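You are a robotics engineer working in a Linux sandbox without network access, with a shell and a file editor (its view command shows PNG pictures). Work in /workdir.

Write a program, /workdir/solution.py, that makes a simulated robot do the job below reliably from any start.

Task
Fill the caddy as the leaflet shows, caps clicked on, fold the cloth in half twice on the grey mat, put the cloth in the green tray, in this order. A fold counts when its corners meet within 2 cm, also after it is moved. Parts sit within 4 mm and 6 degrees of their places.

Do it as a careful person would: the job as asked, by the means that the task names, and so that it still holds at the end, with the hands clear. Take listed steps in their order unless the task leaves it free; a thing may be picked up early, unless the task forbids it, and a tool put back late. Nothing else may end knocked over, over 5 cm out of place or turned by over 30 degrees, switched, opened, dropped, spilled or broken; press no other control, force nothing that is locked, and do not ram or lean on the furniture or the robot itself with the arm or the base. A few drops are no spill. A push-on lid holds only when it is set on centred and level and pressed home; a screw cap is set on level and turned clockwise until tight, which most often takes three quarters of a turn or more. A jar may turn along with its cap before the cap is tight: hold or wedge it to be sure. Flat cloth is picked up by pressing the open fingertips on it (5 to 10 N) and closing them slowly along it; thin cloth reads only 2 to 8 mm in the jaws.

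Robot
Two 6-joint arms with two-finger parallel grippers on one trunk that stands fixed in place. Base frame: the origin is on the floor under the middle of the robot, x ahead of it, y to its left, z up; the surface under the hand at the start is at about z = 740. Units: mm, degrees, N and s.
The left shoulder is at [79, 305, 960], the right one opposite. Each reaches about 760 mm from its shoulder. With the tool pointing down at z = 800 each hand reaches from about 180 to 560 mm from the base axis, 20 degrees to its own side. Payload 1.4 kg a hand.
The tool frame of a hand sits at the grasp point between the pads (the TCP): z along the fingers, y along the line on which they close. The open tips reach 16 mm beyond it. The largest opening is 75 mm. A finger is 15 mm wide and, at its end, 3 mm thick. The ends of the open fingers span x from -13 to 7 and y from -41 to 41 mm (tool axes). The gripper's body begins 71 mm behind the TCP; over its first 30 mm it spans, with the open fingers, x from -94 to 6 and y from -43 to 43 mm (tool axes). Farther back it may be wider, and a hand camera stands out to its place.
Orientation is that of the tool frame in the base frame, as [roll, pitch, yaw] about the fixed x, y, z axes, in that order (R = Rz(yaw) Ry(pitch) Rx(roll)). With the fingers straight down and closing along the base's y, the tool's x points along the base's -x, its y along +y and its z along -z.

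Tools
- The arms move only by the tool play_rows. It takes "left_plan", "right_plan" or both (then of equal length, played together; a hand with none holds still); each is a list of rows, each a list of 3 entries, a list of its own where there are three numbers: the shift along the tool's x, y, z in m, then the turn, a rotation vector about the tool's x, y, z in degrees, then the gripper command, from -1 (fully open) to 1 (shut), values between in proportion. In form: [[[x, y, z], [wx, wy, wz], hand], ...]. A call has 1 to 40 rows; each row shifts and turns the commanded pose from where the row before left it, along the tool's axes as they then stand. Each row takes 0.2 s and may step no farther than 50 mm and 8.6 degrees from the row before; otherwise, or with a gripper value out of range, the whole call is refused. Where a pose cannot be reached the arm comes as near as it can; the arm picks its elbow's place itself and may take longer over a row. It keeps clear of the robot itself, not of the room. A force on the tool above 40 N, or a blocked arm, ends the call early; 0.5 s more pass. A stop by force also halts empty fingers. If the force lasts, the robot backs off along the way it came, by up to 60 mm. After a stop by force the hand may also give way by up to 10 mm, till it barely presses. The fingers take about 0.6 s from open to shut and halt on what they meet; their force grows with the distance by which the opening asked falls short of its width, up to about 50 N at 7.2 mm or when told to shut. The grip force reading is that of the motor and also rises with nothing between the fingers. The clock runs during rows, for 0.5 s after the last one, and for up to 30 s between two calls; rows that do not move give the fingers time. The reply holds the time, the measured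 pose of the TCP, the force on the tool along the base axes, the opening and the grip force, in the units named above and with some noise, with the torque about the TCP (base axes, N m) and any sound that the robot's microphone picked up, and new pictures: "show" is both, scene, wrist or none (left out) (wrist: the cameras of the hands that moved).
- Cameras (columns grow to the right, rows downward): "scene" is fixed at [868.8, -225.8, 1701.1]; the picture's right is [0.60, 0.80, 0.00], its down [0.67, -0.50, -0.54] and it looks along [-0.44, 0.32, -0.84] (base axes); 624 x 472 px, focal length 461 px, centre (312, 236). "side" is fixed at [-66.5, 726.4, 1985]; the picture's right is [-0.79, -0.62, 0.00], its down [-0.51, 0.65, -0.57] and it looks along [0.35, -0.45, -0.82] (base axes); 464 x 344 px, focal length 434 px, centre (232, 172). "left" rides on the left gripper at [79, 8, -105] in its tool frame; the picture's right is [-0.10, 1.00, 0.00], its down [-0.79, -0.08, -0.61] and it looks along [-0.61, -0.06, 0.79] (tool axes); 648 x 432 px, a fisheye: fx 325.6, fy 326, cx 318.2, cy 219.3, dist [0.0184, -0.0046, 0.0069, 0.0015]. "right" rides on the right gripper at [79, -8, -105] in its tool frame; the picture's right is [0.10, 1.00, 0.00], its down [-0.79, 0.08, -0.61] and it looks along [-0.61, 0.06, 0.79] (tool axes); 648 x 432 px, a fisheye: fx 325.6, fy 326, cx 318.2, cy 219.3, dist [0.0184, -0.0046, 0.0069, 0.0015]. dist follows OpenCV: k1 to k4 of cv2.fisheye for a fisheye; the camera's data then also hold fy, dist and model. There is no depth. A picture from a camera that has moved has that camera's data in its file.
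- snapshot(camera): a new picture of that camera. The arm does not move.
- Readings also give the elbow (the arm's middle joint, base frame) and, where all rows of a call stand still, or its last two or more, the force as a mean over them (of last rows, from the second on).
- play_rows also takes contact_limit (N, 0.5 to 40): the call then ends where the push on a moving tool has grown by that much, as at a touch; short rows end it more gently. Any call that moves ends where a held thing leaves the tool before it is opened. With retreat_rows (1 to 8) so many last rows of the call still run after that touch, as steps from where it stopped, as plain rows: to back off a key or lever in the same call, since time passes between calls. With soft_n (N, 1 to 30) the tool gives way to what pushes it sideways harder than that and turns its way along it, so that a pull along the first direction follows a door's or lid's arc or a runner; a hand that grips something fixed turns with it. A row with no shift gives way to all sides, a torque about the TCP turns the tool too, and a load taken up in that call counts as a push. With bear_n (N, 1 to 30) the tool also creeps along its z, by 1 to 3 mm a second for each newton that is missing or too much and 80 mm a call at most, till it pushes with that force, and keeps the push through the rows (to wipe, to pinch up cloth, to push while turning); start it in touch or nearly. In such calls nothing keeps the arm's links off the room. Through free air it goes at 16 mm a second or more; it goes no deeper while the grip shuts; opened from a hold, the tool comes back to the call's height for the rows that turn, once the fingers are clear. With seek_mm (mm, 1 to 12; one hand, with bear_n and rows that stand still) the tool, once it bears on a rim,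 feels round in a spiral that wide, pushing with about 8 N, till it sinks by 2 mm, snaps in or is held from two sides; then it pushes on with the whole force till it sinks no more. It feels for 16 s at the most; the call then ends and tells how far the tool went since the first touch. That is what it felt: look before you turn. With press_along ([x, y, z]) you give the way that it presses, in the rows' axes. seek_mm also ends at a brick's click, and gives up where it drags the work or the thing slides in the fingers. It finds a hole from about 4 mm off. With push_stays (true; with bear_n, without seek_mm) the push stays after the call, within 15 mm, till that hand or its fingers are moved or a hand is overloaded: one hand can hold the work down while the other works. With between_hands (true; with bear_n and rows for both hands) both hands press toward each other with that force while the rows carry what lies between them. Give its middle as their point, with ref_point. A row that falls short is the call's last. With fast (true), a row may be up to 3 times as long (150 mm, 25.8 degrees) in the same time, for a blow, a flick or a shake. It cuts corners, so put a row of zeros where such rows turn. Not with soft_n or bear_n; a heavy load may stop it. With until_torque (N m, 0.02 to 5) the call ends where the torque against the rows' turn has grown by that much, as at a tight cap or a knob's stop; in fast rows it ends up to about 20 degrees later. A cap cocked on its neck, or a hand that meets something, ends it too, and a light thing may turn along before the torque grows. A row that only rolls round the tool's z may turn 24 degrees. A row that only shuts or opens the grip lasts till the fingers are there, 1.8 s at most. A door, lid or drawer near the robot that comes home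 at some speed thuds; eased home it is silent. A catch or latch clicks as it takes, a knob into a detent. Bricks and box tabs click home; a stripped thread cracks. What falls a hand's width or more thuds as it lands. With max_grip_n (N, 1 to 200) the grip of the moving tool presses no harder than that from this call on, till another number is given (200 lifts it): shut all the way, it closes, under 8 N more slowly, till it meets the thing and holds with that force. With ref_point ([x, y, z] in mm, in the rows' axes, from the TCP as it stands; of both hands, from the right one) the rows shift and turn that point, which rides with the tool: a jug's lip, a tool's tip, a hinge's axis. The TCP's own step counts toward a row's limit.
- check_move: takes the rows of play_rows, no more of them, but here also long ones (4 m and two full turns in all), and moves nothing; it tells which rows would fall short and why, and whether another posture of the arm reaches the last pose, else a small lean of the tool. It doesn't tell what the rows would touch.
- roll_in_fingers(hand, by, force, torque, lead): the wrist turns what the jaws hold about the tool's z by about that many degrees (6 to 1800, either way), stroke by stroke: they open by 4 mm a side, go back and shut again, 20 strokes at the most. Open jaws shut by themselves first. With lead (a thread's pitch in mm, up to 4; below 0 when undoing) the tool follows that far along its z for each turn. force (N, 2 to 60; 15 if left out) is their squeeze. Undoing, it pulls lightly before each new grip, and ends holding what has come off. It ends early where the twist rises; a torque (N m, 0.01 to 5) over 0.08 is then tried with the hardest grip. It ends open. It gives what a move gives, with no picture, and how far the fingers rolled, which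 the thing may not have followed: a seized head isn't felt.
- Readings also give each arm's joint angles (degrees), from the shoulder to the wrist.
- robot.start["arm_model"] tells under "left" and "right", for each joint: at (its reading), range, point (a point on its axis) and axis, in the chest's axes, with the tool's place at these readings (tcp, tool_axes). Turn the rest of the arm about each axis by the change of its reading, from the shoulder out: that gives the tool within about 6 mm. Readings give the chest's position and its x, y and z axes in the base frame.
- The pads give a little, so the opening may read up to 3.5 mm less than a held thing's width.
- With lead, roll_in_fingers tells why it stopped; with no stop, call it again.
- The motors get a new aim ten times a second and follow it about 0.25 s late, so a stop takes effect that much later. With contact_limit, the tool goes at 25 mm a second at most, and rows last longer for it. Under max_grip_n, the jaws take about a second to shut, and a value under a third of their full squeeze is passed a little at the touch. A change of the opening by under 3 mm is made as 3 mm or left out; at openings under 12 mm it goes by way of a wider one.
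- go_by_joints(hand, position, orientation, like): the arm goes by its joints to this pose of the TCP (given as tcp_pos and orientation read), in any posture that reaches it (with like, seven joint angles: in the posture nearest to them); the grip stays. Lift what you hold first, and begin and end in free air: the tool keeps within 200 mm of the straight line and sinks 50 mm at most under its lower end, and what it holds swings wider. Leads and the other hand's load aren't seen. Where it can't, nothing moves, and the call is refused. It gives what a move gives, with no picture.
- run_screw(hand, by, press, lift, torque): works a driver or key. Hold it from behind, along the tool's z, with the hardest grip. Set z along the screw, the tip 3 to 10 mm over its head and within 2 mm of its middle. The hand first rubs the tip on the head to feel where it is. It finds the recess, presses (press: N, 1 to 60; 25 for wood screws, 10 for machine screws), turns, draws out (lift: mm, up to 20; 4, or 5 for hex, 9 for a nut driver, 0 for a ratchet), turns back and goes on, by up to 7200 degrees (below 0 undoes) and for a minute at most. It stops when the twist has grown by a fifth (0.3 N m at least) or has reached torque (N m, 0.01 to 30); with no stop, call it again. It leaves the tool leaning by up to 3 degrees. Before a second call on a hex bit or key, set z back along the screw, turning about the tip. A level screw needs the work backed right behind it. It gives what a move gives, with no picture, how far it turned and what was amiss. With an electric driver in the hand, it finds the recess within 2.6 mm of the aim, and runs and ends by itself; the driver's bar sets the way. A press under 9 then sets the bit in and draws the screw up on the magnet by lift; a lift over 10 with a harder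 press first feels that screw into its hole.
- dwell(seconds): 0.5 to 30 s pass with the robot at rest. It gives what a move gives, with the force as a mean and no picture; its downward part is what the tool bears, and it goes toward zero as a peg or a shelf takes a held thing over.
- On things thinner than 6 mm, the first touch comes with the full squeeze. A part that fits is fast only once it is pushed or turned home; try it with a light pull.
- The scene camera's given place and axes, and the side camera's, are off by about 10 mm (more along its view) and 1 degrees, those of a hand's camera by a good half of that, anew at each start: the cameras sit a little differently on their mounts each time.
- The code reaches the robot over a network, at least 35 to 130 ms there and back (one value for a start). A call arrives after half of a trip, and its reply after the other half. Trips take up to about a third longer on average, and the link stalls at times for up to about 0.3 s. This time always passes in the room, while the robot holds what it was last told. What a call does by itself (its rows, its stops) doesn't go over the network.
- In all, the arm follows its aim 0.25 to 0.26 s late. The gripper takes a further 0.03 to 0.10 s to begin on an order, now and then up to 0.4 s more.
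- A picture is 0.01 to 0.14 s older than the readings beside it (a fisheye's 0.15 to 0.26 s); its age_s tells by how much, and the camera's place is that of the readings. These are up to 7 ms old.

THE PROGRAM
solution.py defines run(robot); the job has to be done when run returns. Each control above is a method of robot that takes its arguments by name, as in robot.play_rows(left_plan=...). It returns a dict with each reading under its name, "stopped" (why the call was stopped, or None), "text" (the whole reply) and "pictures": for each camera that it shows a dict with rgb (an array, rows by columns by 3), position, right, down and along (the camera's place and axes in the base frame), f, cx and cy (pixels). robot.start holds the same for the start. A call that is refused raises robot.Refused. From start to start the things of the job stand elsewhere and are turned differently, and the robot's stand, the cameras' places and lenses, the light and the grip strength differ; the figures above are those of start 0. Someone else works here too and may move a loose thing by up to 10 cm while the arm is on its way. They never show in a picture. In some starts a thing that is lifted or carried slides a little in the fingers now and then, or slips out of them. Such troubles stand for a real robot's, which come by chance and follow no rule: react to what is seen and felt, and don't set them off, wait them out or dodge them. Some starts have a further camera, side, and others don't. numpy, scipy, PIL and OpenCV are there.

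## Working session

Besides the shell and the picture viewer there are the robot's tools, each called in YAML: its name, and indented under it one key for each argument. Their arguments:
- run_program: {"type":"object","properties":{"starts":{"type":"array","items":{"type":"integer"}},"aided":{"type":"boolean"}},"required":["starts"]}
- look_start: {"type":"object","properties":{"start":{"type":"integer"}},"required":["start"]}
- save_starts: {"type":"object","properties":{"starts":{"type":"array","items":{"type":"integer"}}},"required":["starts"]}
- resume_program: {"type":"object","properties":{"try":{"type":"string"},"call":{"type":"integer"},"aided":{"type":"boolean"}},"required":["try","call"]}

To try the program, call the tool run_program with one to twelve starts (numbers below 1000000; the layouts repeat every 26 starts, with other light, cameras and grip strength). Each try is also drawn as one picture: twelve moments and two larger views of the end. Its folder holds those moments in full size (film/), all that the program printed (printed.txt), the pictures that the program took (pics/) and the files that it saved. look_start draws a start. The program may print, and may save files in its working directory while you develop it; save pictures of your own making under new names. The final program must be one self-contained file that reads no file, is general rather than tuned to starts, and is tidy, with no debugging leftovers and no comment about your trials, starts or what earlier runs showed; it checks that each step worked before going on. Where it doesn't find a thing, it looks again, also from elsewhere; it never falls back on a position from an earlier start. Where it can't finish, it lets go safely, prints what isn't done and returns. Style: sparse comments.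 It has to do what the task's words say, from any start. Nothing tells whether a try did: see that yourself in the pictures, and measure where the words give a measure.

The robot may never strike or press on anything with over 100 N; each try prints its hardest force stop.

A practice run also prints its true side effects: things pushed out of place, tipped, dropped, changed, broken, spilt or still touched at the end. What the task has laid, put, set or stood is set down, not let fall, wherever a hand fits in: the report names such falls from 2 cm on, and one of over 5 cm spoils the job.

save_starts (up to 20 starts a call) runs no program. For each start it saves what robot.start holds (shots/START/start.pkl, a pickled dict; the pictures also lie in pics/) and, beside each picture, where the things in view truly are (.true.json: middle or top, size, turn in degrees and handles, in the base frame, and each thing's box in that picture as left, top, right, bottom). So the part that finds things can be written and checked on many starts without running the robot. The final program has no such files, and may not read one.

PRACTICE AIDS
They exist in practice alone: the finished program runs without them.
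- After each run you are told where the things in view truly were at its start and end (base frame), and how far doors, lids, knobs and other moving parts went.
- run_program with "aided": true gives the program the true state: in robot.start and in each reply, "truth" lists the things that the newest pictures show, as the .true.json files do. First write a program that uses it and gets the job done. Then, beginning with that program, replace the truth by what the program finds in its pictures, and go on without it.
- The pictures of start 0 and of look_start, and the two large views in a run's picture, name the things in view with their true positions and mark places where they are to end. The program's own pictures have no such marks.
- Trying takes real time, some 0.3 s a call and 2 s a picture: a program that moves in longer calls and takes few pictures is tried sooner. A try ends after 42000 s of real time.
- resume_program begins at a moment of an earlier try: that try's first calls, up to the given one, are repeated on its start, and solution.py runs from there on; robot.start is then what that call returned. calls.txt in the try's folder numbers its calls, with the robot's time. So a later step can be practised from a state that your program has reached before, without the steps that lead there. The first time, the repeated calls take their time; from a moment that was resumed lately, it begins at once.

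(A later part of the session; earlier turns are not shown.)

```bash
cd /workdir && ./uv.sh 153 FOLD_AGAIN lifted STOW | cut -c1-230; python3 t75.py 153 153; grep -a -E "LEAN|STUCK|Error" runs/153_start*/out.txt | sed 's#runs/153_start##; s#/out.txt##' | cut -c1-150; python3 rr.py 153 c3 | sed 's/h29//; s/rub //g'
```

```text
0: h29 F1 -2,-6|-5,8 STUCK the cloth is out of reach fold_again u
1: h29 STUCK stopped in row 1 (left hand): the held
3: h29 F1 -6,-8|-8,1 F2 8,-1,1|-4,5,1|-2,-2,6 S13/13 lifted 3,1,12|-2,2,0|-6,2,5 S13/9 STOW 13,-4,6|1,4,1|5,6,5 S15/14
4: h29 F1 -8,-10|-10,2 STUCK the cloth is out of reach fold_again u
6: h29 STUCK stopped in row 12 (left hand): the hel
14: h29 F1 -7,-7|-5,5 F2 6,1,3|1,6,2|-1,5,5 S8/8 lifted -1,0,12|0,0,1|-6,1,7 S12/6 STOW 6,-3,8|2,-1,5|-2,5,6 S11/11
15: h29 F1 -4,1|-5,22 F2 11,1,1|-6,15,8|0,6,15 S23/22 lifted 11,-1,5|-4,1,0|-6,1,8 S18/18 STOW 281,-15,0|257,-9,0|272,8,-2 S281/281
18: h29 F1 -4,-8|-7,4 F2 5,-1,3|-8,3,2|-6,1,17 S18/14 lifted 6,-1,2|-8,1,-2|-6,0,18 S20/14 STOW 231,-6,4|218,-5,4|230,1,19 S232/231
20: h29 F1 4,-10|-3,-1 F2 -5,-2,3|7,0,4|-6,2,9 S14/14 lifted -6,-1,9|10,-1,1|-9,-1,11 S22/19 STOW 2,1,7|7,-14,-5|0,4,11 S26/20
22: h29 F1 2,-4|-10,5 F2 15,-2,0|-5,6,2|10,3,7 S22/22 lifted 4,3,30|-2,1,1|4,1,27 S30/7 STOW 194,-40,16|91,-95,7|197,-44,22 S203/201
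23: h29 F1 -8,2|-10,10 F2 14,-13,0|-12,16,4|0,4,9 S39/39 lifted 5,1,16|-12,12,-3|-10,-3,1 S28/20 STOW 13,-4,15|-9,21,4|-1,8,10 S35/34
24: h29 F1 -5,-8|-5,5 F2 0,4,4|-3,0,2|-4,1,6 S7/5 lifted 1,1,4|-2,1,0|-5,1,5 S7/6 STOW 4,5,6|1,-1,5|-1,1,7 S8/6
34 153/20 n1 r t10 z-0.9,1.9 sl-2.3 op2.6 in-30,15 F-4,-9 | laid z23,17 | c0 -16,-5 c3 -24,-9,7
34 153/22 n1 l t10 z0.2,2.7 sl0.0  op3.1 in-21,27 F-1,-4 | laid z24,14 | c0 24,-2 c3 14,7,6
35 153/15 n1 l t8  z-0.3,2.4 sl0.0  op2.6 in-23,26 F-2,3 | laid z26,14 | c0 11,1 c3 0,5,15
35 153/3  n1 l t8  z-0.0,2.7 sl-0.3 op3.1 in-23,27 F-9,-1 | laid z21,16 | c0 7,0 c3 -2,-2,6
36 153/14 n1 l t9  z-0.4,2.3 sl1.2  op2.8 in-26,25 F-9,0 | laid z14,13 | c0 4,0 c3 -15,4,5
37 153/24 n1 r t10 z0.3,3.2 sl1.7  op2.0 in-29,23 F-9,-2 | laid z17,14 | c0 -5,1 c3 -18,-1,7
39 153/18 n1 l t9  z-0.6,2.4 sl2.7  op3.3 in-25,30 F-8,-2 | laid z30,11 | c0 4,0 c3 -5,1,17
46 153/23 n2 r t14 z0.0,2.5 sl0.2  op3.8 in-28,36 F-4,7 | laid z46,9 | c0 3,-14 c3 -11,0,8
0:LEAN tilt 4 [[-0.7, 3.9], [4.0, -0.6], [-0.8, 4.3], [3.6, -0.3]]
0:STUCK the cloth is out of reach fold_again unroll carry
1:   STUCK the bottle has moved 9
1:STUCK stopped in row 1 (left hand): the held thing left the tool; the commanded pose is now the measured one unroll settle nudge play
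14:LEAN tilt 10 [[1.7, 6.4], [5.9, 1.0], [0.6, 5.7], [5.4, 0.7]]
15:LEAN tilt 7 [[-0.8, 4.3], [4.3, -0.2], [-0.9, 4.1], [3.3, -0.7]]
18:LEAN tilt 21 [[-1.4, 3.5], [3.9, -0.3], [-0.5, 4.7], [4.4, -0.1]]
22:LEAN tilt 21 [[-0.2, 4.8], [4.2, -0.2], [-0.6, 4.1], [4.1, -0.5]]
23:LEAN tilt 21 [[-0.3, 5.2], [3.5, -0.2], [-0.0, 3.3], [3.6, -0.4]]
3:LEAN tilt 7 [[-0.5, 4.7], [4.4, 0.0], [1.3, 6.1], [4.3, -0.1]]
4:LEAN tilt 4 [[-1.5, 3.3], [3.4, -1.0], [-1.0, 3.5], [3.5, -0.9]]
4:STUCK the cloth is out of reach fold_again unroll carry
6:STUCK stopped in row 12 (left hand): the held thing left the tool; the commanded pose is now the measured one spread carry follow play
 0  c3 f-37,11 t-38,16 | f-40,7 t-18,13 | f-16,6 t-5,6 | f-16,5 t-5,5 | f-5,5 t-4,3 | f-2,5 t-1,3
 1  c3 
 3  c3 f-35,12 t-38,17 | f-35,8 t-21,10 | f-11,5 t-4,4 | f-8,5 t-2,3 | f0,7 t-0,2 | f1,7 t-0,2 | f-0,28 t-2,7 v-2
 4  c3 f-36,11 t-37,17 | f-37,8 t-23,12 | f-13,4 t-21,9 | f-11,3 t-22,4 | f-4,4 t-22,5 | f0,4 t-21,5
 6  c3 
14  c3 f-36,9 t-38,14 | f-37,9 t-20,11 | f-12,5 t-19,6 | f-12,5 t-18,5 | f-3,5 t-17,5 | f1,6 t-15,7 | f-5,28 t-16,6 v4
15  c3 f-32,11 t-33,15 | f-34,10 t-24,15 | f-11,7 t-3,9 | f-10,6 t-2,9 | f1,5 t2,2 | f1,4 t-3,2 | f-6,32 t-0,16 v6
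18  c3 f-40,13 t-40,12 | f-39,9 t-27,19 | f-12,6 t-6,15 | f-9,6 t-2,14 | f-3,6 t-1,14 | f-2,5 t-1,13 | f-4,39 t-6,18 v1
20  c3 f-33,10 t-33,18 | f-31,9 t-22,9 | f-8,2 t-22,9 | f-7,2 t-25,9 | f-2,2 t-25,8 | f-1,2 t-25,8 | f-2,47 t-25,8 v-10
22  c3 f-35,14 t-37,15 | f-34,10 t-26,20 | f-10,7 t2,9 | f-7,6 t6,5 | f-2,6 t8,2 | f0,6 t9,2 | f-6,41 t15,7 v6
23  c3 f-46,10 t-46,10 | f-44,7 t-35,21 | f-10,3 t-10,2 | f-9,2 t-15,3 | f-0,1 t-12,9 | f2,1 t-11,9 | f0,48 t-11,9 v2
24  c3 f-37,12 t-38,15 | f-36,8 t-22,10 | f-11,4 t-20,9 | f-9,4 t-20,8 | f-2,3 t-19,7 | f-3,3 t-19,10 | f-5,48 t-18,8 v-3
```

```bash
cd /workdir; cat tt.py | cut -c1-330; sed -n '/class Rec/,/^def /p' dev/rec.py | cut -c1-220
```

```text
# tt.py RUN tag.. : corners in the tool frame (x across, y along closing, z up from the fingertips) at tagged calls
import sys,glob,re,off,numpy as np
from scipy.spatial.transform import Rotation as Ro
np.set_printoptions(precision=0,suppress=True,linewidth=200)
for d in sorted(glob.glob(f'runs/{sys.argv[1]}_start*')):
    L=open(d+'/out.txt').read().split('\n'); R={n:r for n,_,_,r in off.load(d+'/log.pkl')}; out=d[14:]+':'; n0=0
    for l in L:
        if l.startswith('restored'): n0=int(re.search(r'ck_(\d+)',l)[1])
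        if l.strip().startswith('pinch'): side=l.split()[1]
        if any(l.startswith(t) for t in sys.argv[2:]) and ('SPREAD' in l or l.startswith('raised')):
            r=R[int(l.split()[1])]; c=[t for t in r.get('truth') or [] if t['name']=='cloth']
            if not c: continue
            C=(np.array(c[0]['own_corners'])-r[side+'_tcp_pos'])@Ro.from_euler('xyz',r[side+'_orientation'],degrees=True).as_matrix(); C[:,2]=16-C[:,2]
            out+=' '+l[:4]+' '+' '.join('c%d(%.0f,%.0f,%.0f)'%(k,*c) for k,c in enumerate(C) if np.linalg.norm(c)<70 and (k in(0,3) or l[:4] not in('laid','rais')))
    print(out)
class Rec:
    def __init__(self, robot, n0=0):
        self._r = robot; self.n = n0; self.start = robot.start; self.Refused = robot.Refused
        self._f = open('log.pkl', 'wb'); self._t = open('text.txt', 'w'); self.truth = {}; self.last = robot.start
        self._save('start', {}, robot.start)
    def _save(self, name, kw, r):
        r2 = dict(r)
        r2['pictures'] = {k: {**{a: b for a, b in v.items() if a != 'rgb'}, 'png': cv2.imencode('.png', v['rgb'])[1]} for k, v in r.get('pictures', {}).items()} if name == 'start' else list(r.get('pictures', {}))
        pickle.dump((self.n, name, kw, r2), self._f); self._f.flush()
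        for t in r.get('truth') or []:
            o = self.truth.get(t['name']); self.truth[t['name']] = t; c = lambda t: np.array(t.get('centre') or t.get('top') or [0, 0, 0], float)
            if o and norm(c(t) - c(o)) > 7 and abs(c(t)[2] - c(o)[2]) < 2 and t['name'] != 'cloth' and c(t)[2] < 812: log('   JUMP', self.n, t['name'], c(o), c(t))
        extra = [l for l in r.get('text', '').split('\n') if l and not l.startswith(('left_', 'right_', 'chest', 'clock', 'left joints', 'right joints'))]
        print(self.n, name, {k: (len(v) if k.endswith('plan') else v) for k, v in kw.items()}, r.get('clock'), r.get('stopped'), extra, file=self._t, flush=True)
    def __getattr__(self, name):
        f = getattr(self._r, name)
        def g(**kw):
            self.n += 1
            r = f(**kw); self._save(name, kw, r)
            if 'clock' in r and name != 'check_move': self.last = r
            return r
        return g
_out = []
def log(*a):
```

```bash
cd /workdir && cat > t76.py <<'E'
# t76.py LO HI: tips in the nip: (along out from TIP, up) at gripped
import sys,glob,re,off,os,numpy as np
G={'__name__':'x'};exec(open('solution.py').read(),G);globals().update({k:v for k,v in G.items() if k[0]!='_'})
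import glob
rows=[]
for d in glob.glob('runs/1[4-9][0-9]_start*'):
    r=int(d[5:8]);S=d.split('start')[1]
    if not int(sys.argv[1])<=r<=int(sys.argv[2]) or not os.path.exists('tmp/cal/%s.pkl'%S): continue
    t=open(d+'/out.txt',errors='ignore').read()
    m=re.search(r'\nstack +(\d+).*?err (\S+).*?pinch right tilt (\d+) z (\S+) (\S+) -> (\S+) inner slid (\S+) opening (\S+)\ngripped +(\d+)',t,re.S)
    if not m: continue
    B=undump('tmp/cal/%s.pkl'%S);arm=B['right'];R={n:x for n,_,_,x in off.load(d+'/log.pkl')}
    M=[x for x in R[0]['truth'] if x['name']=='grey mat'][0]['top'];X=B['mat']*flat(M[0],M[1],MAT).inv()
    cs=lambda n:X.carry(np.array([x for k in range(n,0,-1) for x in R[k].get('truth') or [] if x['name']=='cloth'][0]['own_corners'],float))
    n=int(m[9]);arm.read(R[n]);T=arm.tool();tip=(T*Pose(TIP)).p;out=unit(level(-T.R[:,0],0));F=np.array([out,np.cross(UP,out),UP])
    A=(cs(int(m[1]))-tip)@F.T;C=(cs(n)-tip)@F.T
    l=re.search(r'\nlifted.*SPREAD (\d+).* (\S+) \n',t);dn=re.search(r'\ndown.*SPREAD (\d+).* (\S+) \n',t)
    res='LIFT' if l and int(l[1])>55 else 'TOW ' if dn and int(dn[1])>55 else 'ok  '
    rows.append('%s %-6s op%s sl%s c2 %.0f,%.0f>%.0f,%.0f,%.0f c1 %.0f,%.0f c0 %.0f,%.0f c3 %.0f,%.0f'%(res,d[5:].replace('_start','/'),m[8],m[7][1:3],*A[2,:2],*C[2],*C[1,::2],*C[0,::2],*C[3,::2]))
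print('\n'.join(sorted(rows)))
E
python3 t76.py 146 153
```

```text
LIFT 146/12 op2.7 sl29 c2 -0,7>-1,7,-4 c1 -12,-4 c0 40,3 c3 13,12
LIFT 147/1  op3.8 sl24 c2 2,-10>1,0,-4 c1 -0,-4 c0 26,13 c3 1,15
LIFT 149/0  op4.0 sl43 c2 1,11>-1,7,-5 c1 10,-1 c0 12,-4 c3 -13,1
LIFT 149/20 op4.9 sl24 c2 2,-13>1,-12,-4 c1 -6,3 c0 0,18 c3 -26,30
LIFT 151/23 op2.9 sl23 c2 3,-12>2,-8,-6 c1 2,-6 c0 16,7 c3 -9,2
TOW  146/0  op4.4 sl34 c2 6,11>4,1,-2 c1 1,4 c0 30,7 c3 13,11
TOW  147/13 op4.4 sl29 c2 7,0>6,-0,-2 c1 0,0 c0 15,2 c3 8,6
TOW  149/1  op4.3 sl32 c2 5,-2>2,0,-1 c1 3,-0 c0 8,2 c3 3,30
TOW  149/23 op14.2 sl23 c2 5,-7>2,0,-1 c1 -8,13 c0 2,5 c3 3,4
TOW  151/1  op3.2 sl34 c2 6,3>2,0,-2 c1 -7,-1 c0 9,10 c3 -0,11
TOW  153/15 op3.5 sl31 c2 3,-4>1,0,-1 c1 -3,-0 c0 13,-0 c3 -3,9
TOW  153/18 op3.7 sl29 c2 5,-2>3,2,-1 c1 -5,-0 c0 9,-1 c3 3,18
TOW  153/22 op4.3 sl46 c2 6,13>3,-2,-4 c1 1,-3 c0 17,21 c3 14,19
ok   146/14 op2.8 sl19 c2 4,-7>1,0,-2 c1 7,0 c0 2,13 c3 -4,14
ok   146/3  op2.8 sl20 c2 5,-2>4,0,-2 c1 2,-1 c0 5,7 c3 -1,10
ok   146/4  op4.0 sl21 c2 6,-5>4,0,-1 c1 8,-2 c0 3,-1 c3 3,10
ok   146/5  op2.3 sl18 c2 4,-6>1,-0,-2 c1 -5,-1 c0 -8,1 c3 -16,16
ok   147/12 op2.0 sl21 c2 4,-4>3,-0,-1 c1 3,0 c0 5,1 c3 -1,3
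ok   147/14 op3.4 sl24 c2 4,-4>1,-1,-3 c1 -0,-1 c0 10,10 c3 -4,4
ok   147/3  op2.5 sl20 c2 5,-4>4,-0,-2 c1 3,-1 c0 3,1 c3 0,3
ok   148/0  op1.7 sl20 c2 -1,-2>-3,1,-1 c1 -6,-0 c0 -8,2 c3 -12,9
ok   148/13 op13.3 sl20 c2 7,-4>4,-0,-2 c1 2,-1 c0 7,4 c3 7,5
ok   148/15 op3.1 sl27 c2 3,-8>-3,1,-1 c1 5,-1 c0 7,9 c3 -7,24
ok   148/18 op3.0 sl27 c2 7,-2>6,1,-1 c1 6,0 c0 6,14 c3 -22,31
ok   148/2  op2.6 sl21 c2 6,-4>3,1,-2 c1 -1,0 c0 -8,1 c3 -13,12
ok   148/22 op2.7 sl20 c2 5,-5>2,0,-2 c1 1,-1 c0 -3,0 c3 -2,2
ok   148/23 op3.1 sl46 c2 3,13>-3,-1,-3 c1 -9,0 c0 16,15 c3 -9,14
ok   148/4  op2.1 sl23 c2 5,-7>2,0,-1 c1 6,-0 c0 -1,2 c3 -18,19
ok   148/5  op1.6 sl19 c2 0,-7>-2,-0,-3 c1 -7,-1 c0 -8,0 c3 -9,3
ok   149/13 op2.0 sl22 c2 6,-4>3,1,-2 c1 -5,-1 c0 -0,-1 c3 1,0
ok   149/15 op2.9 sl26 c2 4,-4>2,0,-2 c1 1,-1 c0 2,0 c3 -3,3
ok   149/18 op4.8 sl28 c2 9,-5>8,1,-2 c1 -9,14 c0 13,3 c3 3,15
ok   149/2  op3.5 sl25 c2 4,-0>2,1,-2 c1 -3,-1 c0 6,2 c3 2,2
ok   149/22 op2.0 sl32 c2 5,-4>3,1,-2 c1 3,-1 c0 10,8 c3 -22,28
ok   149/24 op2.0 sl21 c2 3,-3>3,-0,-3 c1 1,-1 c0 1,-1 c3 -3,2
ok   149/4  op2.1 sl22 c2 6,-3>5,0,-2 c1 5,-1 c0 6,8 c3 -3,13
ok   151/0  op3.8 sl26 c2 7,-3>5,2,-0 c1 2,1 c0 2,-1 c3 1,18
ok   151/14 op1.9 sl15 c2 2,-10>-0,-0,-2 c1 -8,0 c0 3,-1 c3 -0,0
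ok   151/15 op3.3 sl29 c2 6,-5>3,0,-1 c1 -7,-0 c0 11,7 c3 -1,12
ok   151/18 op3.0 sl28 c2 7,-1>6,1,-1 c1 5,-0 c0 3,13 c3 1,12
ok   151/22 op3.1 sl33 c2 7,-0>6,-1,-2 c1 8,6 c0 18,-2 c3 8,8
ok   151/24 op2.4 sl21 c2 4,-5>5,-0,-2 c1 6,-0 c0 6,1 c3 3,2
ok   151/3  op2.5 sl22 c2 5,-4>3,1,-2 c1 3,-1 c0 2,0 c3 1,1
ok   151/4  op2.5 sl34 c2 8,-1>5,-1,-2 c1 7,-0 c0 21,8 c3 -13,21
ok   151/5  op2.1 sl18 c2 4,-8>2,-0,-3 c1 1,-1 c0 2,0 c3 0,1
ok   153/14 op3.1 sl22 c2 6,-7>4,-0,-1 c1 3,-0 c0 6,13 c3 -1,9
ok   153/20 op3.5 sl22 c2 6,-7>-1,-0,-2 c1 9,-2 c0 -3,9 c3 -6,12
ok   153/23 op2.6 sl47 c2 2,11>6,-2,-3 c1 -7,3 c0 14,11 c3 -4,-0
ok   153/24 op3.2 sl18 c2 5,-8>2,-0,-2 c1 -0,-1 c0 5,2 c3 -1,5
ok   153/3  op3.1 sl21 c2 6,-3>3,0,-2 c1 0,-1 c0 9,9 c3 -2,5
```

```bash
cd /workdir && wc -l src/* && cat src/l_pinch.py
```

```text
   116 src/a_kin.py
   109 src/b_shapes.py
   130 src/c_arm.py
   178 src/d_view.py
   155 src/e_calib.py
   238 src/f_things.py
   146 src/g_motion.py
   105 src/h_survey.py
   193 src/i_plan.py
   326 src/j_hands.py
   145 src/k_caddy.py
   216 src/l_pinch.py
   362 src/m_cloth.py
    39 src/n_run.py
  2458 total
TIP = np.array([.75, 0, 16])
LEANS = range(-30, 61, 3)
HELD = 1.1
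THICK = {1: 1.5, 2: 2.2, 4: 3.3}
PRESS = {1: (2, 8), 2: (1.5, 3.5), 4: (3.5, 10)}


def fingertip(R):
    """The lowest point of the shut fingers, in the tool's axes."""
    return TIP + np.multiply.outer(np.clip(R[..., 2, 0] / .1, -1, 1), [-6.25, 0, 0])


def slant(tool):
    return float(np.degrees(np.arccos(-tool.R[2, 2])))


def level(spot, z=MAT):
    return np.r_[spot[:2], z]


def cloth_corner(views, rough, one, other, z, radius=40.):
    """Where the cloth's edges that face the two directions meet near a spot; None if that is out of sight."""
    grid = Map(rough[0] - 2 * radius, rough[0] + 2 * radius, rough[1] - 2 * radius, rough[1] + 2 * radius, 1.)
    layers = tint(grid.layers(views, z), 'cloth')
    blue = cv2.morphologyEx(np.uint8(cv2.GaussianBlur(np.float32(consensus(layers)), (0, 0), .8) > .5), cv2.MORPH_OPEN, np.ones((3, 3), np.uint8))
    _, labels, stats, _ = cv2.connectedComponentsWithStats(blue)
    if stats[1:, 4].max(initial=0) < 500:
        return None
    points = grid.spots(z)[labels == 1 + stats[1:, 4].argmax()]
    tip = points[(points @ (one + other)).argmax()]
    near = points[norm(points - tip) < 20] - tip
    corner = tip + one * np.percentile(near @ one, 99.5) + other * np.percentile(near @ other, 99.5)
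    unseen = np.isnan(layers).all(0)[norm(grid.xy - corner[:2]) < 5]
    return None if unseen.any() or norm((corner - rough)[:2]) > radius else level(corner)


def top_corner(view, rough, out, radius):
    """The tip of the pack's top layer near a corner that points a way, by the shade along its edges; None if it is not seen."""
    grid = Map(-80, 25, -80, 25, .5)
    spots = rough + grid.spots(8) @ rot(2, 45 - bearing(out))
    colour, seen = sample(view.colour, view.pixels(spots)), view.sees(spots)
    shade, blue = np.log(colour.sum(-1) + .05), cv2.GaussianBlur(np.float32(tint(colour, 'cloth')), (0, 0), 1.5)
    offsets = Map(-36, 36.1, -36, 36.1, .5).xy
    smear = lambda image, weight: cv2.filter2D(np.float32(image), -1, np.float32(share(weight)))

    def edge(across, along):
        band = lambda image, at: smear(image, np.exp(-((across - at) / .8) ** 2 - (along / 4) ** 2))
        step = band(shade, -1.2) - band(shade, 1.2) - .3 * (band(shade, -4) - band(shade, 4))
        on_cloth = band(blue, 2.5) ** 2
        sure = (np.clip((step - .012) / .04, 0, 1) * on_cloth + .45 * (1 - on_cloth)) * band(blue, -2) ** 2 * (band(seen, 0) > .99)
        return smear(sure, np.exp(-(across / .6) ** 2 + along / 25) * (along < 0))

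    one, other = (np.max([edge(*np.moveaxis(axes @ rot(2, angle)[:2, :2], -1, 0)) for angle in range(-21, 22, 3)], 0) for axes in (offsets, offsets[..., ::-1]))
    score = (2 * np.sqrt(np.abs(one * other)) - .003 * grid.xy.sum(-1)) * (norm(grid.xy + radius / 4) < radius)
    return level(spots.reshape(-1, 3)[score.argmax()], rough[2]) if score.max() > .6 else None


def blueness(view, spots):
    """The share of the spots in sight that have the cloth's colour."""
    seen = view.sees(spots)
    return float(np.sum(tint(sample(view.colour, view.pixels(spots)), 'cloth') * seen) / max(seen.sum(), 1))


class Pincher(Filler):
    """Picks up, carries and smooths cloth."""

    def tip(self, arm):
        return (arm.tool() * Pose(TIP)).p

    def off_mat(self, spot):
        return np.abs(self.mat.inv().carry(spot[None])[0, :2]).max() - MAT_HALF

    def ground(self, spot):
        return MAT if self.off_mat(spot) < 4 else TABLE

    def posture(self, arm, spot, way, facing, leans=LEANS, pitch=0., width=40., also=(), twists=(0,), apart=True, skip=(), lean=0.):
        """A pose that brings the fingertips to a spot, closing along the way, tilted and twisted as little as reach and room allow.

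        The same axes must also serve at the given shifts from the spot."""
        leaned, pitched, twisted = np.array(list(product(leans, range(-39, 64, 3), twists)), float).T
        R = turn(np.outer(twisted, UP)) @ turn(np.outer(-leaned, np.cross(UP, way))) @ aim(bearing(way) + 90 * facing, pitched)
        tools = Pose(spot - R @ TIP + 6.25 * np.abs(R[:, 2, :1]) * UP, R)
        cost = (leaned - lean) ** 2 + .4 * (pitched - pitch) ** 2 + .5 * twisted ** 2 + (twisted / 6.5) ** 4
        joints = [arm.joints(tools.shifted(shift)) for shift in [0 * UP, *also]]
        good = np.nonzero(np.all([slack(q) >= 4 for q in joints], 0))[0]
        good = good[np.argsort(cost[good])][:800]
        for q in joints * bool(len(good)):
            balls = arm.balls(q[good], width)
            height = np.where(balls[..., 3] > 0, balls[..., 2] - balls[..., 3] - MAT - 15, np.inf).min(-1)
            room = np.minimum(gap(self.obstacles(arm, skip)[1:], balls, 15), height + 5)
            if apart:
                room = np.minimum(room, gap(self.other(arm).solids(), balls, 55) - 40)
            cost[good] += np.where(room > 4, 3 * (15 - room) ** 2, np.inf)
        if np.isinf(cost[good].min(initial=np.inf)):
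            raise Stuck('the cloth is out of reach')
        return tools[good[cost[good].argmin()]]

    def carry(self, vias, step=15., width=None, free=True):
        """Takes each arm straight from pose to pose, all in step, while the fingers may open to a width."""
        paths, last = {arm: [] for arm in vias}, {arm: arm.tool() for arm in vias}
        for goals in zip(*vias.values()):
            n = int(max(max(norm(goal.p - last[arm].p) / step, norm(turn_of(last[arm].R.T @ goal.R)) / 5) for arm, goal in zip(vias, goals))) + 1
            for arm, goal in zip(vias, goals):
                path = arm.joints(last[arm].toward(goal, np.arange(n + 1) / n))
                good = np.nonzero(slack(path) > -3)[0]
                if not len(good):
                    raise Stuck('the cloth is out of reach')
                paths[arm] += list(resample(path[good], np.interp(np.arange(1, n + 1), good, np.arange(len(good)))))
                last[arm] = goal
        if width is None:
            self.follow({arm: np.array(path) for arm, path in paths.items()}, free)
        else:
            self.play({arm: arm.orders(path) for arm, path in paths.items()}, [arm.grip] + [jaw(opening) for opening in np.linspace(13, width, len(paths[arm]) - 1)])

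    def touch(self, arm, tool, force, point=None):
        """Lowers the fingertips to a pose and presses with them."""
        point = fingertip(tool.R) if point is None else point
        self.carry({arm: [tool.shifted(12 * UP)]}, 20)
        self.settle(arm, tool.p + tool.R @ point + 10 * UP, point, 1.2)
        self.nudge(arm, -11 * UP, point, free=False)
        self.play({arm: np.linspace(arm.order, self.bearing_on(arm, force, point), 4)[1:]})

    def sideways(self, arm, shift):
        """The change of the motor orders that shifts the fingertips a little."""
        return np.r_[np.linalg.solve(arm.levers(fingertip(arm.tool().R))[:, :3], shift), 0, 0, 0]

    def astride(self, arm, edge, way, facing, depth, layers):
        """The pose and opening with one fingertip outside an edge, clear of the mat's rim, and the other so deep on the cloth."""
        out = min(range(6, 23, 4), key=lambda out: -4 < self.off_mat(edge - out * way) < 10)
        outer, inner, width = self.ground(edge - out * way), self.ground(edge + depth * way) + THICK[layers], depth + out
        spot = level(edge + way * (depth - out) / 2, (outer + inner) / 2)
        tool = self.posture(arm, spot, way, facing, [np.degrees((inner - outer) / width)], width=width, also=[40 * UP, way * width / 2])
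        return tool.shifted(level(tool.R[:, 0], 0) * np.clip(25 * tool.R[2, 0], K('side', -9), 4.5)), width

    def rise(self, arm, height=35.):
        goal = self.tip(arm) + height * UP
        for _ in range(3):
            with suppress(Halted):
                return self.nudge(arm, goal - self.tip(arm), TIP, 3)

    def hover(self, arm, tool, width):
        self.grip(arm, width, max_grip_n=200)
        self.travel(arm, arm.joints(tool.shifted(40 * UP)))

    def watch(self, arm, spot, offset=200 * UP):
        """A picture of a spot from about so far off, past the open fingers."""
        draw = lambda low, high: self.chance.uniform(low, high, 4000)
        R = turn(np.degrees(np.arccos(unit(offset)[2])) * unit(np.cross(UP, offset))) @ aim(draw(-180, 180), draw(-40, 5), draw(-22, 22))
        offsets = -norm(offset) * R @ SIGHT
        q = arm.joints(Pose(spot + offsets - R @ arm.mount.p, R))
        cost, good = norm((q - arm.q) * EFFORT) / 6 + norm(offsets - offset), np.nonzero(slack(q) > 5)[0]
        good = good[np.argsort(cost[good])][:300]
        if len(good):
            balls = arm.balls(q[good], OPEN)
            good = good[(gap(self.obstacles(arm), balls) > 12) & (gap(self.other(arm).solids(), balls, 50) > 40)]
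        if not len(good):
            raise Stuck('no camera can be brought over the cloth')
        self.travel(arm, q[good[0]])
        self.grip(arm, OPEN)
        return self.look(arm)

    def drag(self, goals):
        """Slides fingertips that bear on the cloth."""
        for _ in range(3):
            misses = {arm: level(goal - self.tip(arm), 0) for arm, goal in goals.items()}
            orders = {arm: arm.order + np.outer([.33, .67, 1], self.sideways(arm, miss)) for arm, miss in misses.items() if norm(miss) > 2.5}
            if orders:
                self.play(orders)

    def pat(self, arm, spot, out, force=3.5, shift=0 * UP):
        """Presses the shut fingers on the cloth, and slides its top layer along."""
        tool = self.posture(arm, spot, np.cross(UP, out), -1, [0], 8, 0, [40 * UP, shift], (0, -8, 8, -16, 16))
        self.hover(arm, tool, 0)
        self.touch(arm, tool, -force * UP)
        self.drag({arm: self.tip(arm) + shift})
        self.relax(arm)
        self.rise(arm)

    def scoop(self, arm, tool, way, layers):
        """The inner finger holds the cloth down while the outer one sweeps the edge up against it; tells whether that caught it.

        The hand's lean keeps the outer finger on the ground, also up the mat's edge."""
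        self.touch(arm, tool, PRESS[layers] @ np.array([way, -UP]))
        self.fingers(arm, way)  # dev
        widths, tool = np.r_[np.linspace(arm.opening, 13, int(arm.opening / 5)), 0, 0, 0], arm.tool()
        pin = self.tip(arm) + way * arm.opening / 2
        drops = [self.ground(pin) + THICK[layers] - self.ground(pin - (width - 6 * (width < widths[0])) * way) for width in widths]
        leans = np.degrees(drops / np.maximum(widths, 16) - drops[0] / widths[0]).clip(max=90 * (layers > 1 or drops[0] > THICK[1] + 1))
        tools = Pose(pin - np.outer(widths / 2, way), turn(np.outer(leans, np.cross(way, UP))) @ tool.R) * Pose(-TIP)
        changes = arm.joints(tools) - arm.joints(tool)
        if not np.isfinite(changes).all():
            changes = np.outer((widths[0] - widths) / 2, self.sideways(arm, way))
        with suppress(Slipped):
            self.play({arm: arm.order + changes[1:]}, [arm.grip] + [jaw(width) for width in widths[1:-1]])
        self.fingers(arm, way)  # dev
        return self.clinch(arm)

    def straddle(self, arm, tool, force):
        """Both fingers slide over the ground and gather what lies between them; tells whether they hold it."""
        self.touch(arm, tool, -7 * UP)
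        self.play({arm: np.linspace(arm.order, self.bearing_on(arm, -force * UP, fingertip(tool.R)), 3)[1:]})
        self.fingers(arm, tool.R[:, 1])  # dev
        widths = np.r_[np.linspace(arm.opening, 13, int(arm.opening / 6))[1:], 0, 0]
        with suppress(Slipped):
            self.play({arm: [arm.order] * len(widths)}, [jaw(width) for width in widths])
        self.fingers(arm, tool.R[:, 1])  # dev
        return self.clinch(arm)

    def clinch(self, arm):
        """Sees that the fingers are shut, and stops pressing down; tells whether they hold cloth."""
        if arm.opening > 5:
            self.grip(arm, 0)
        arm.grasp = self.tip(arm)
        with suppress(Slipped):
            self.relax(arm)
        return HELD < arm.opening < 9
```

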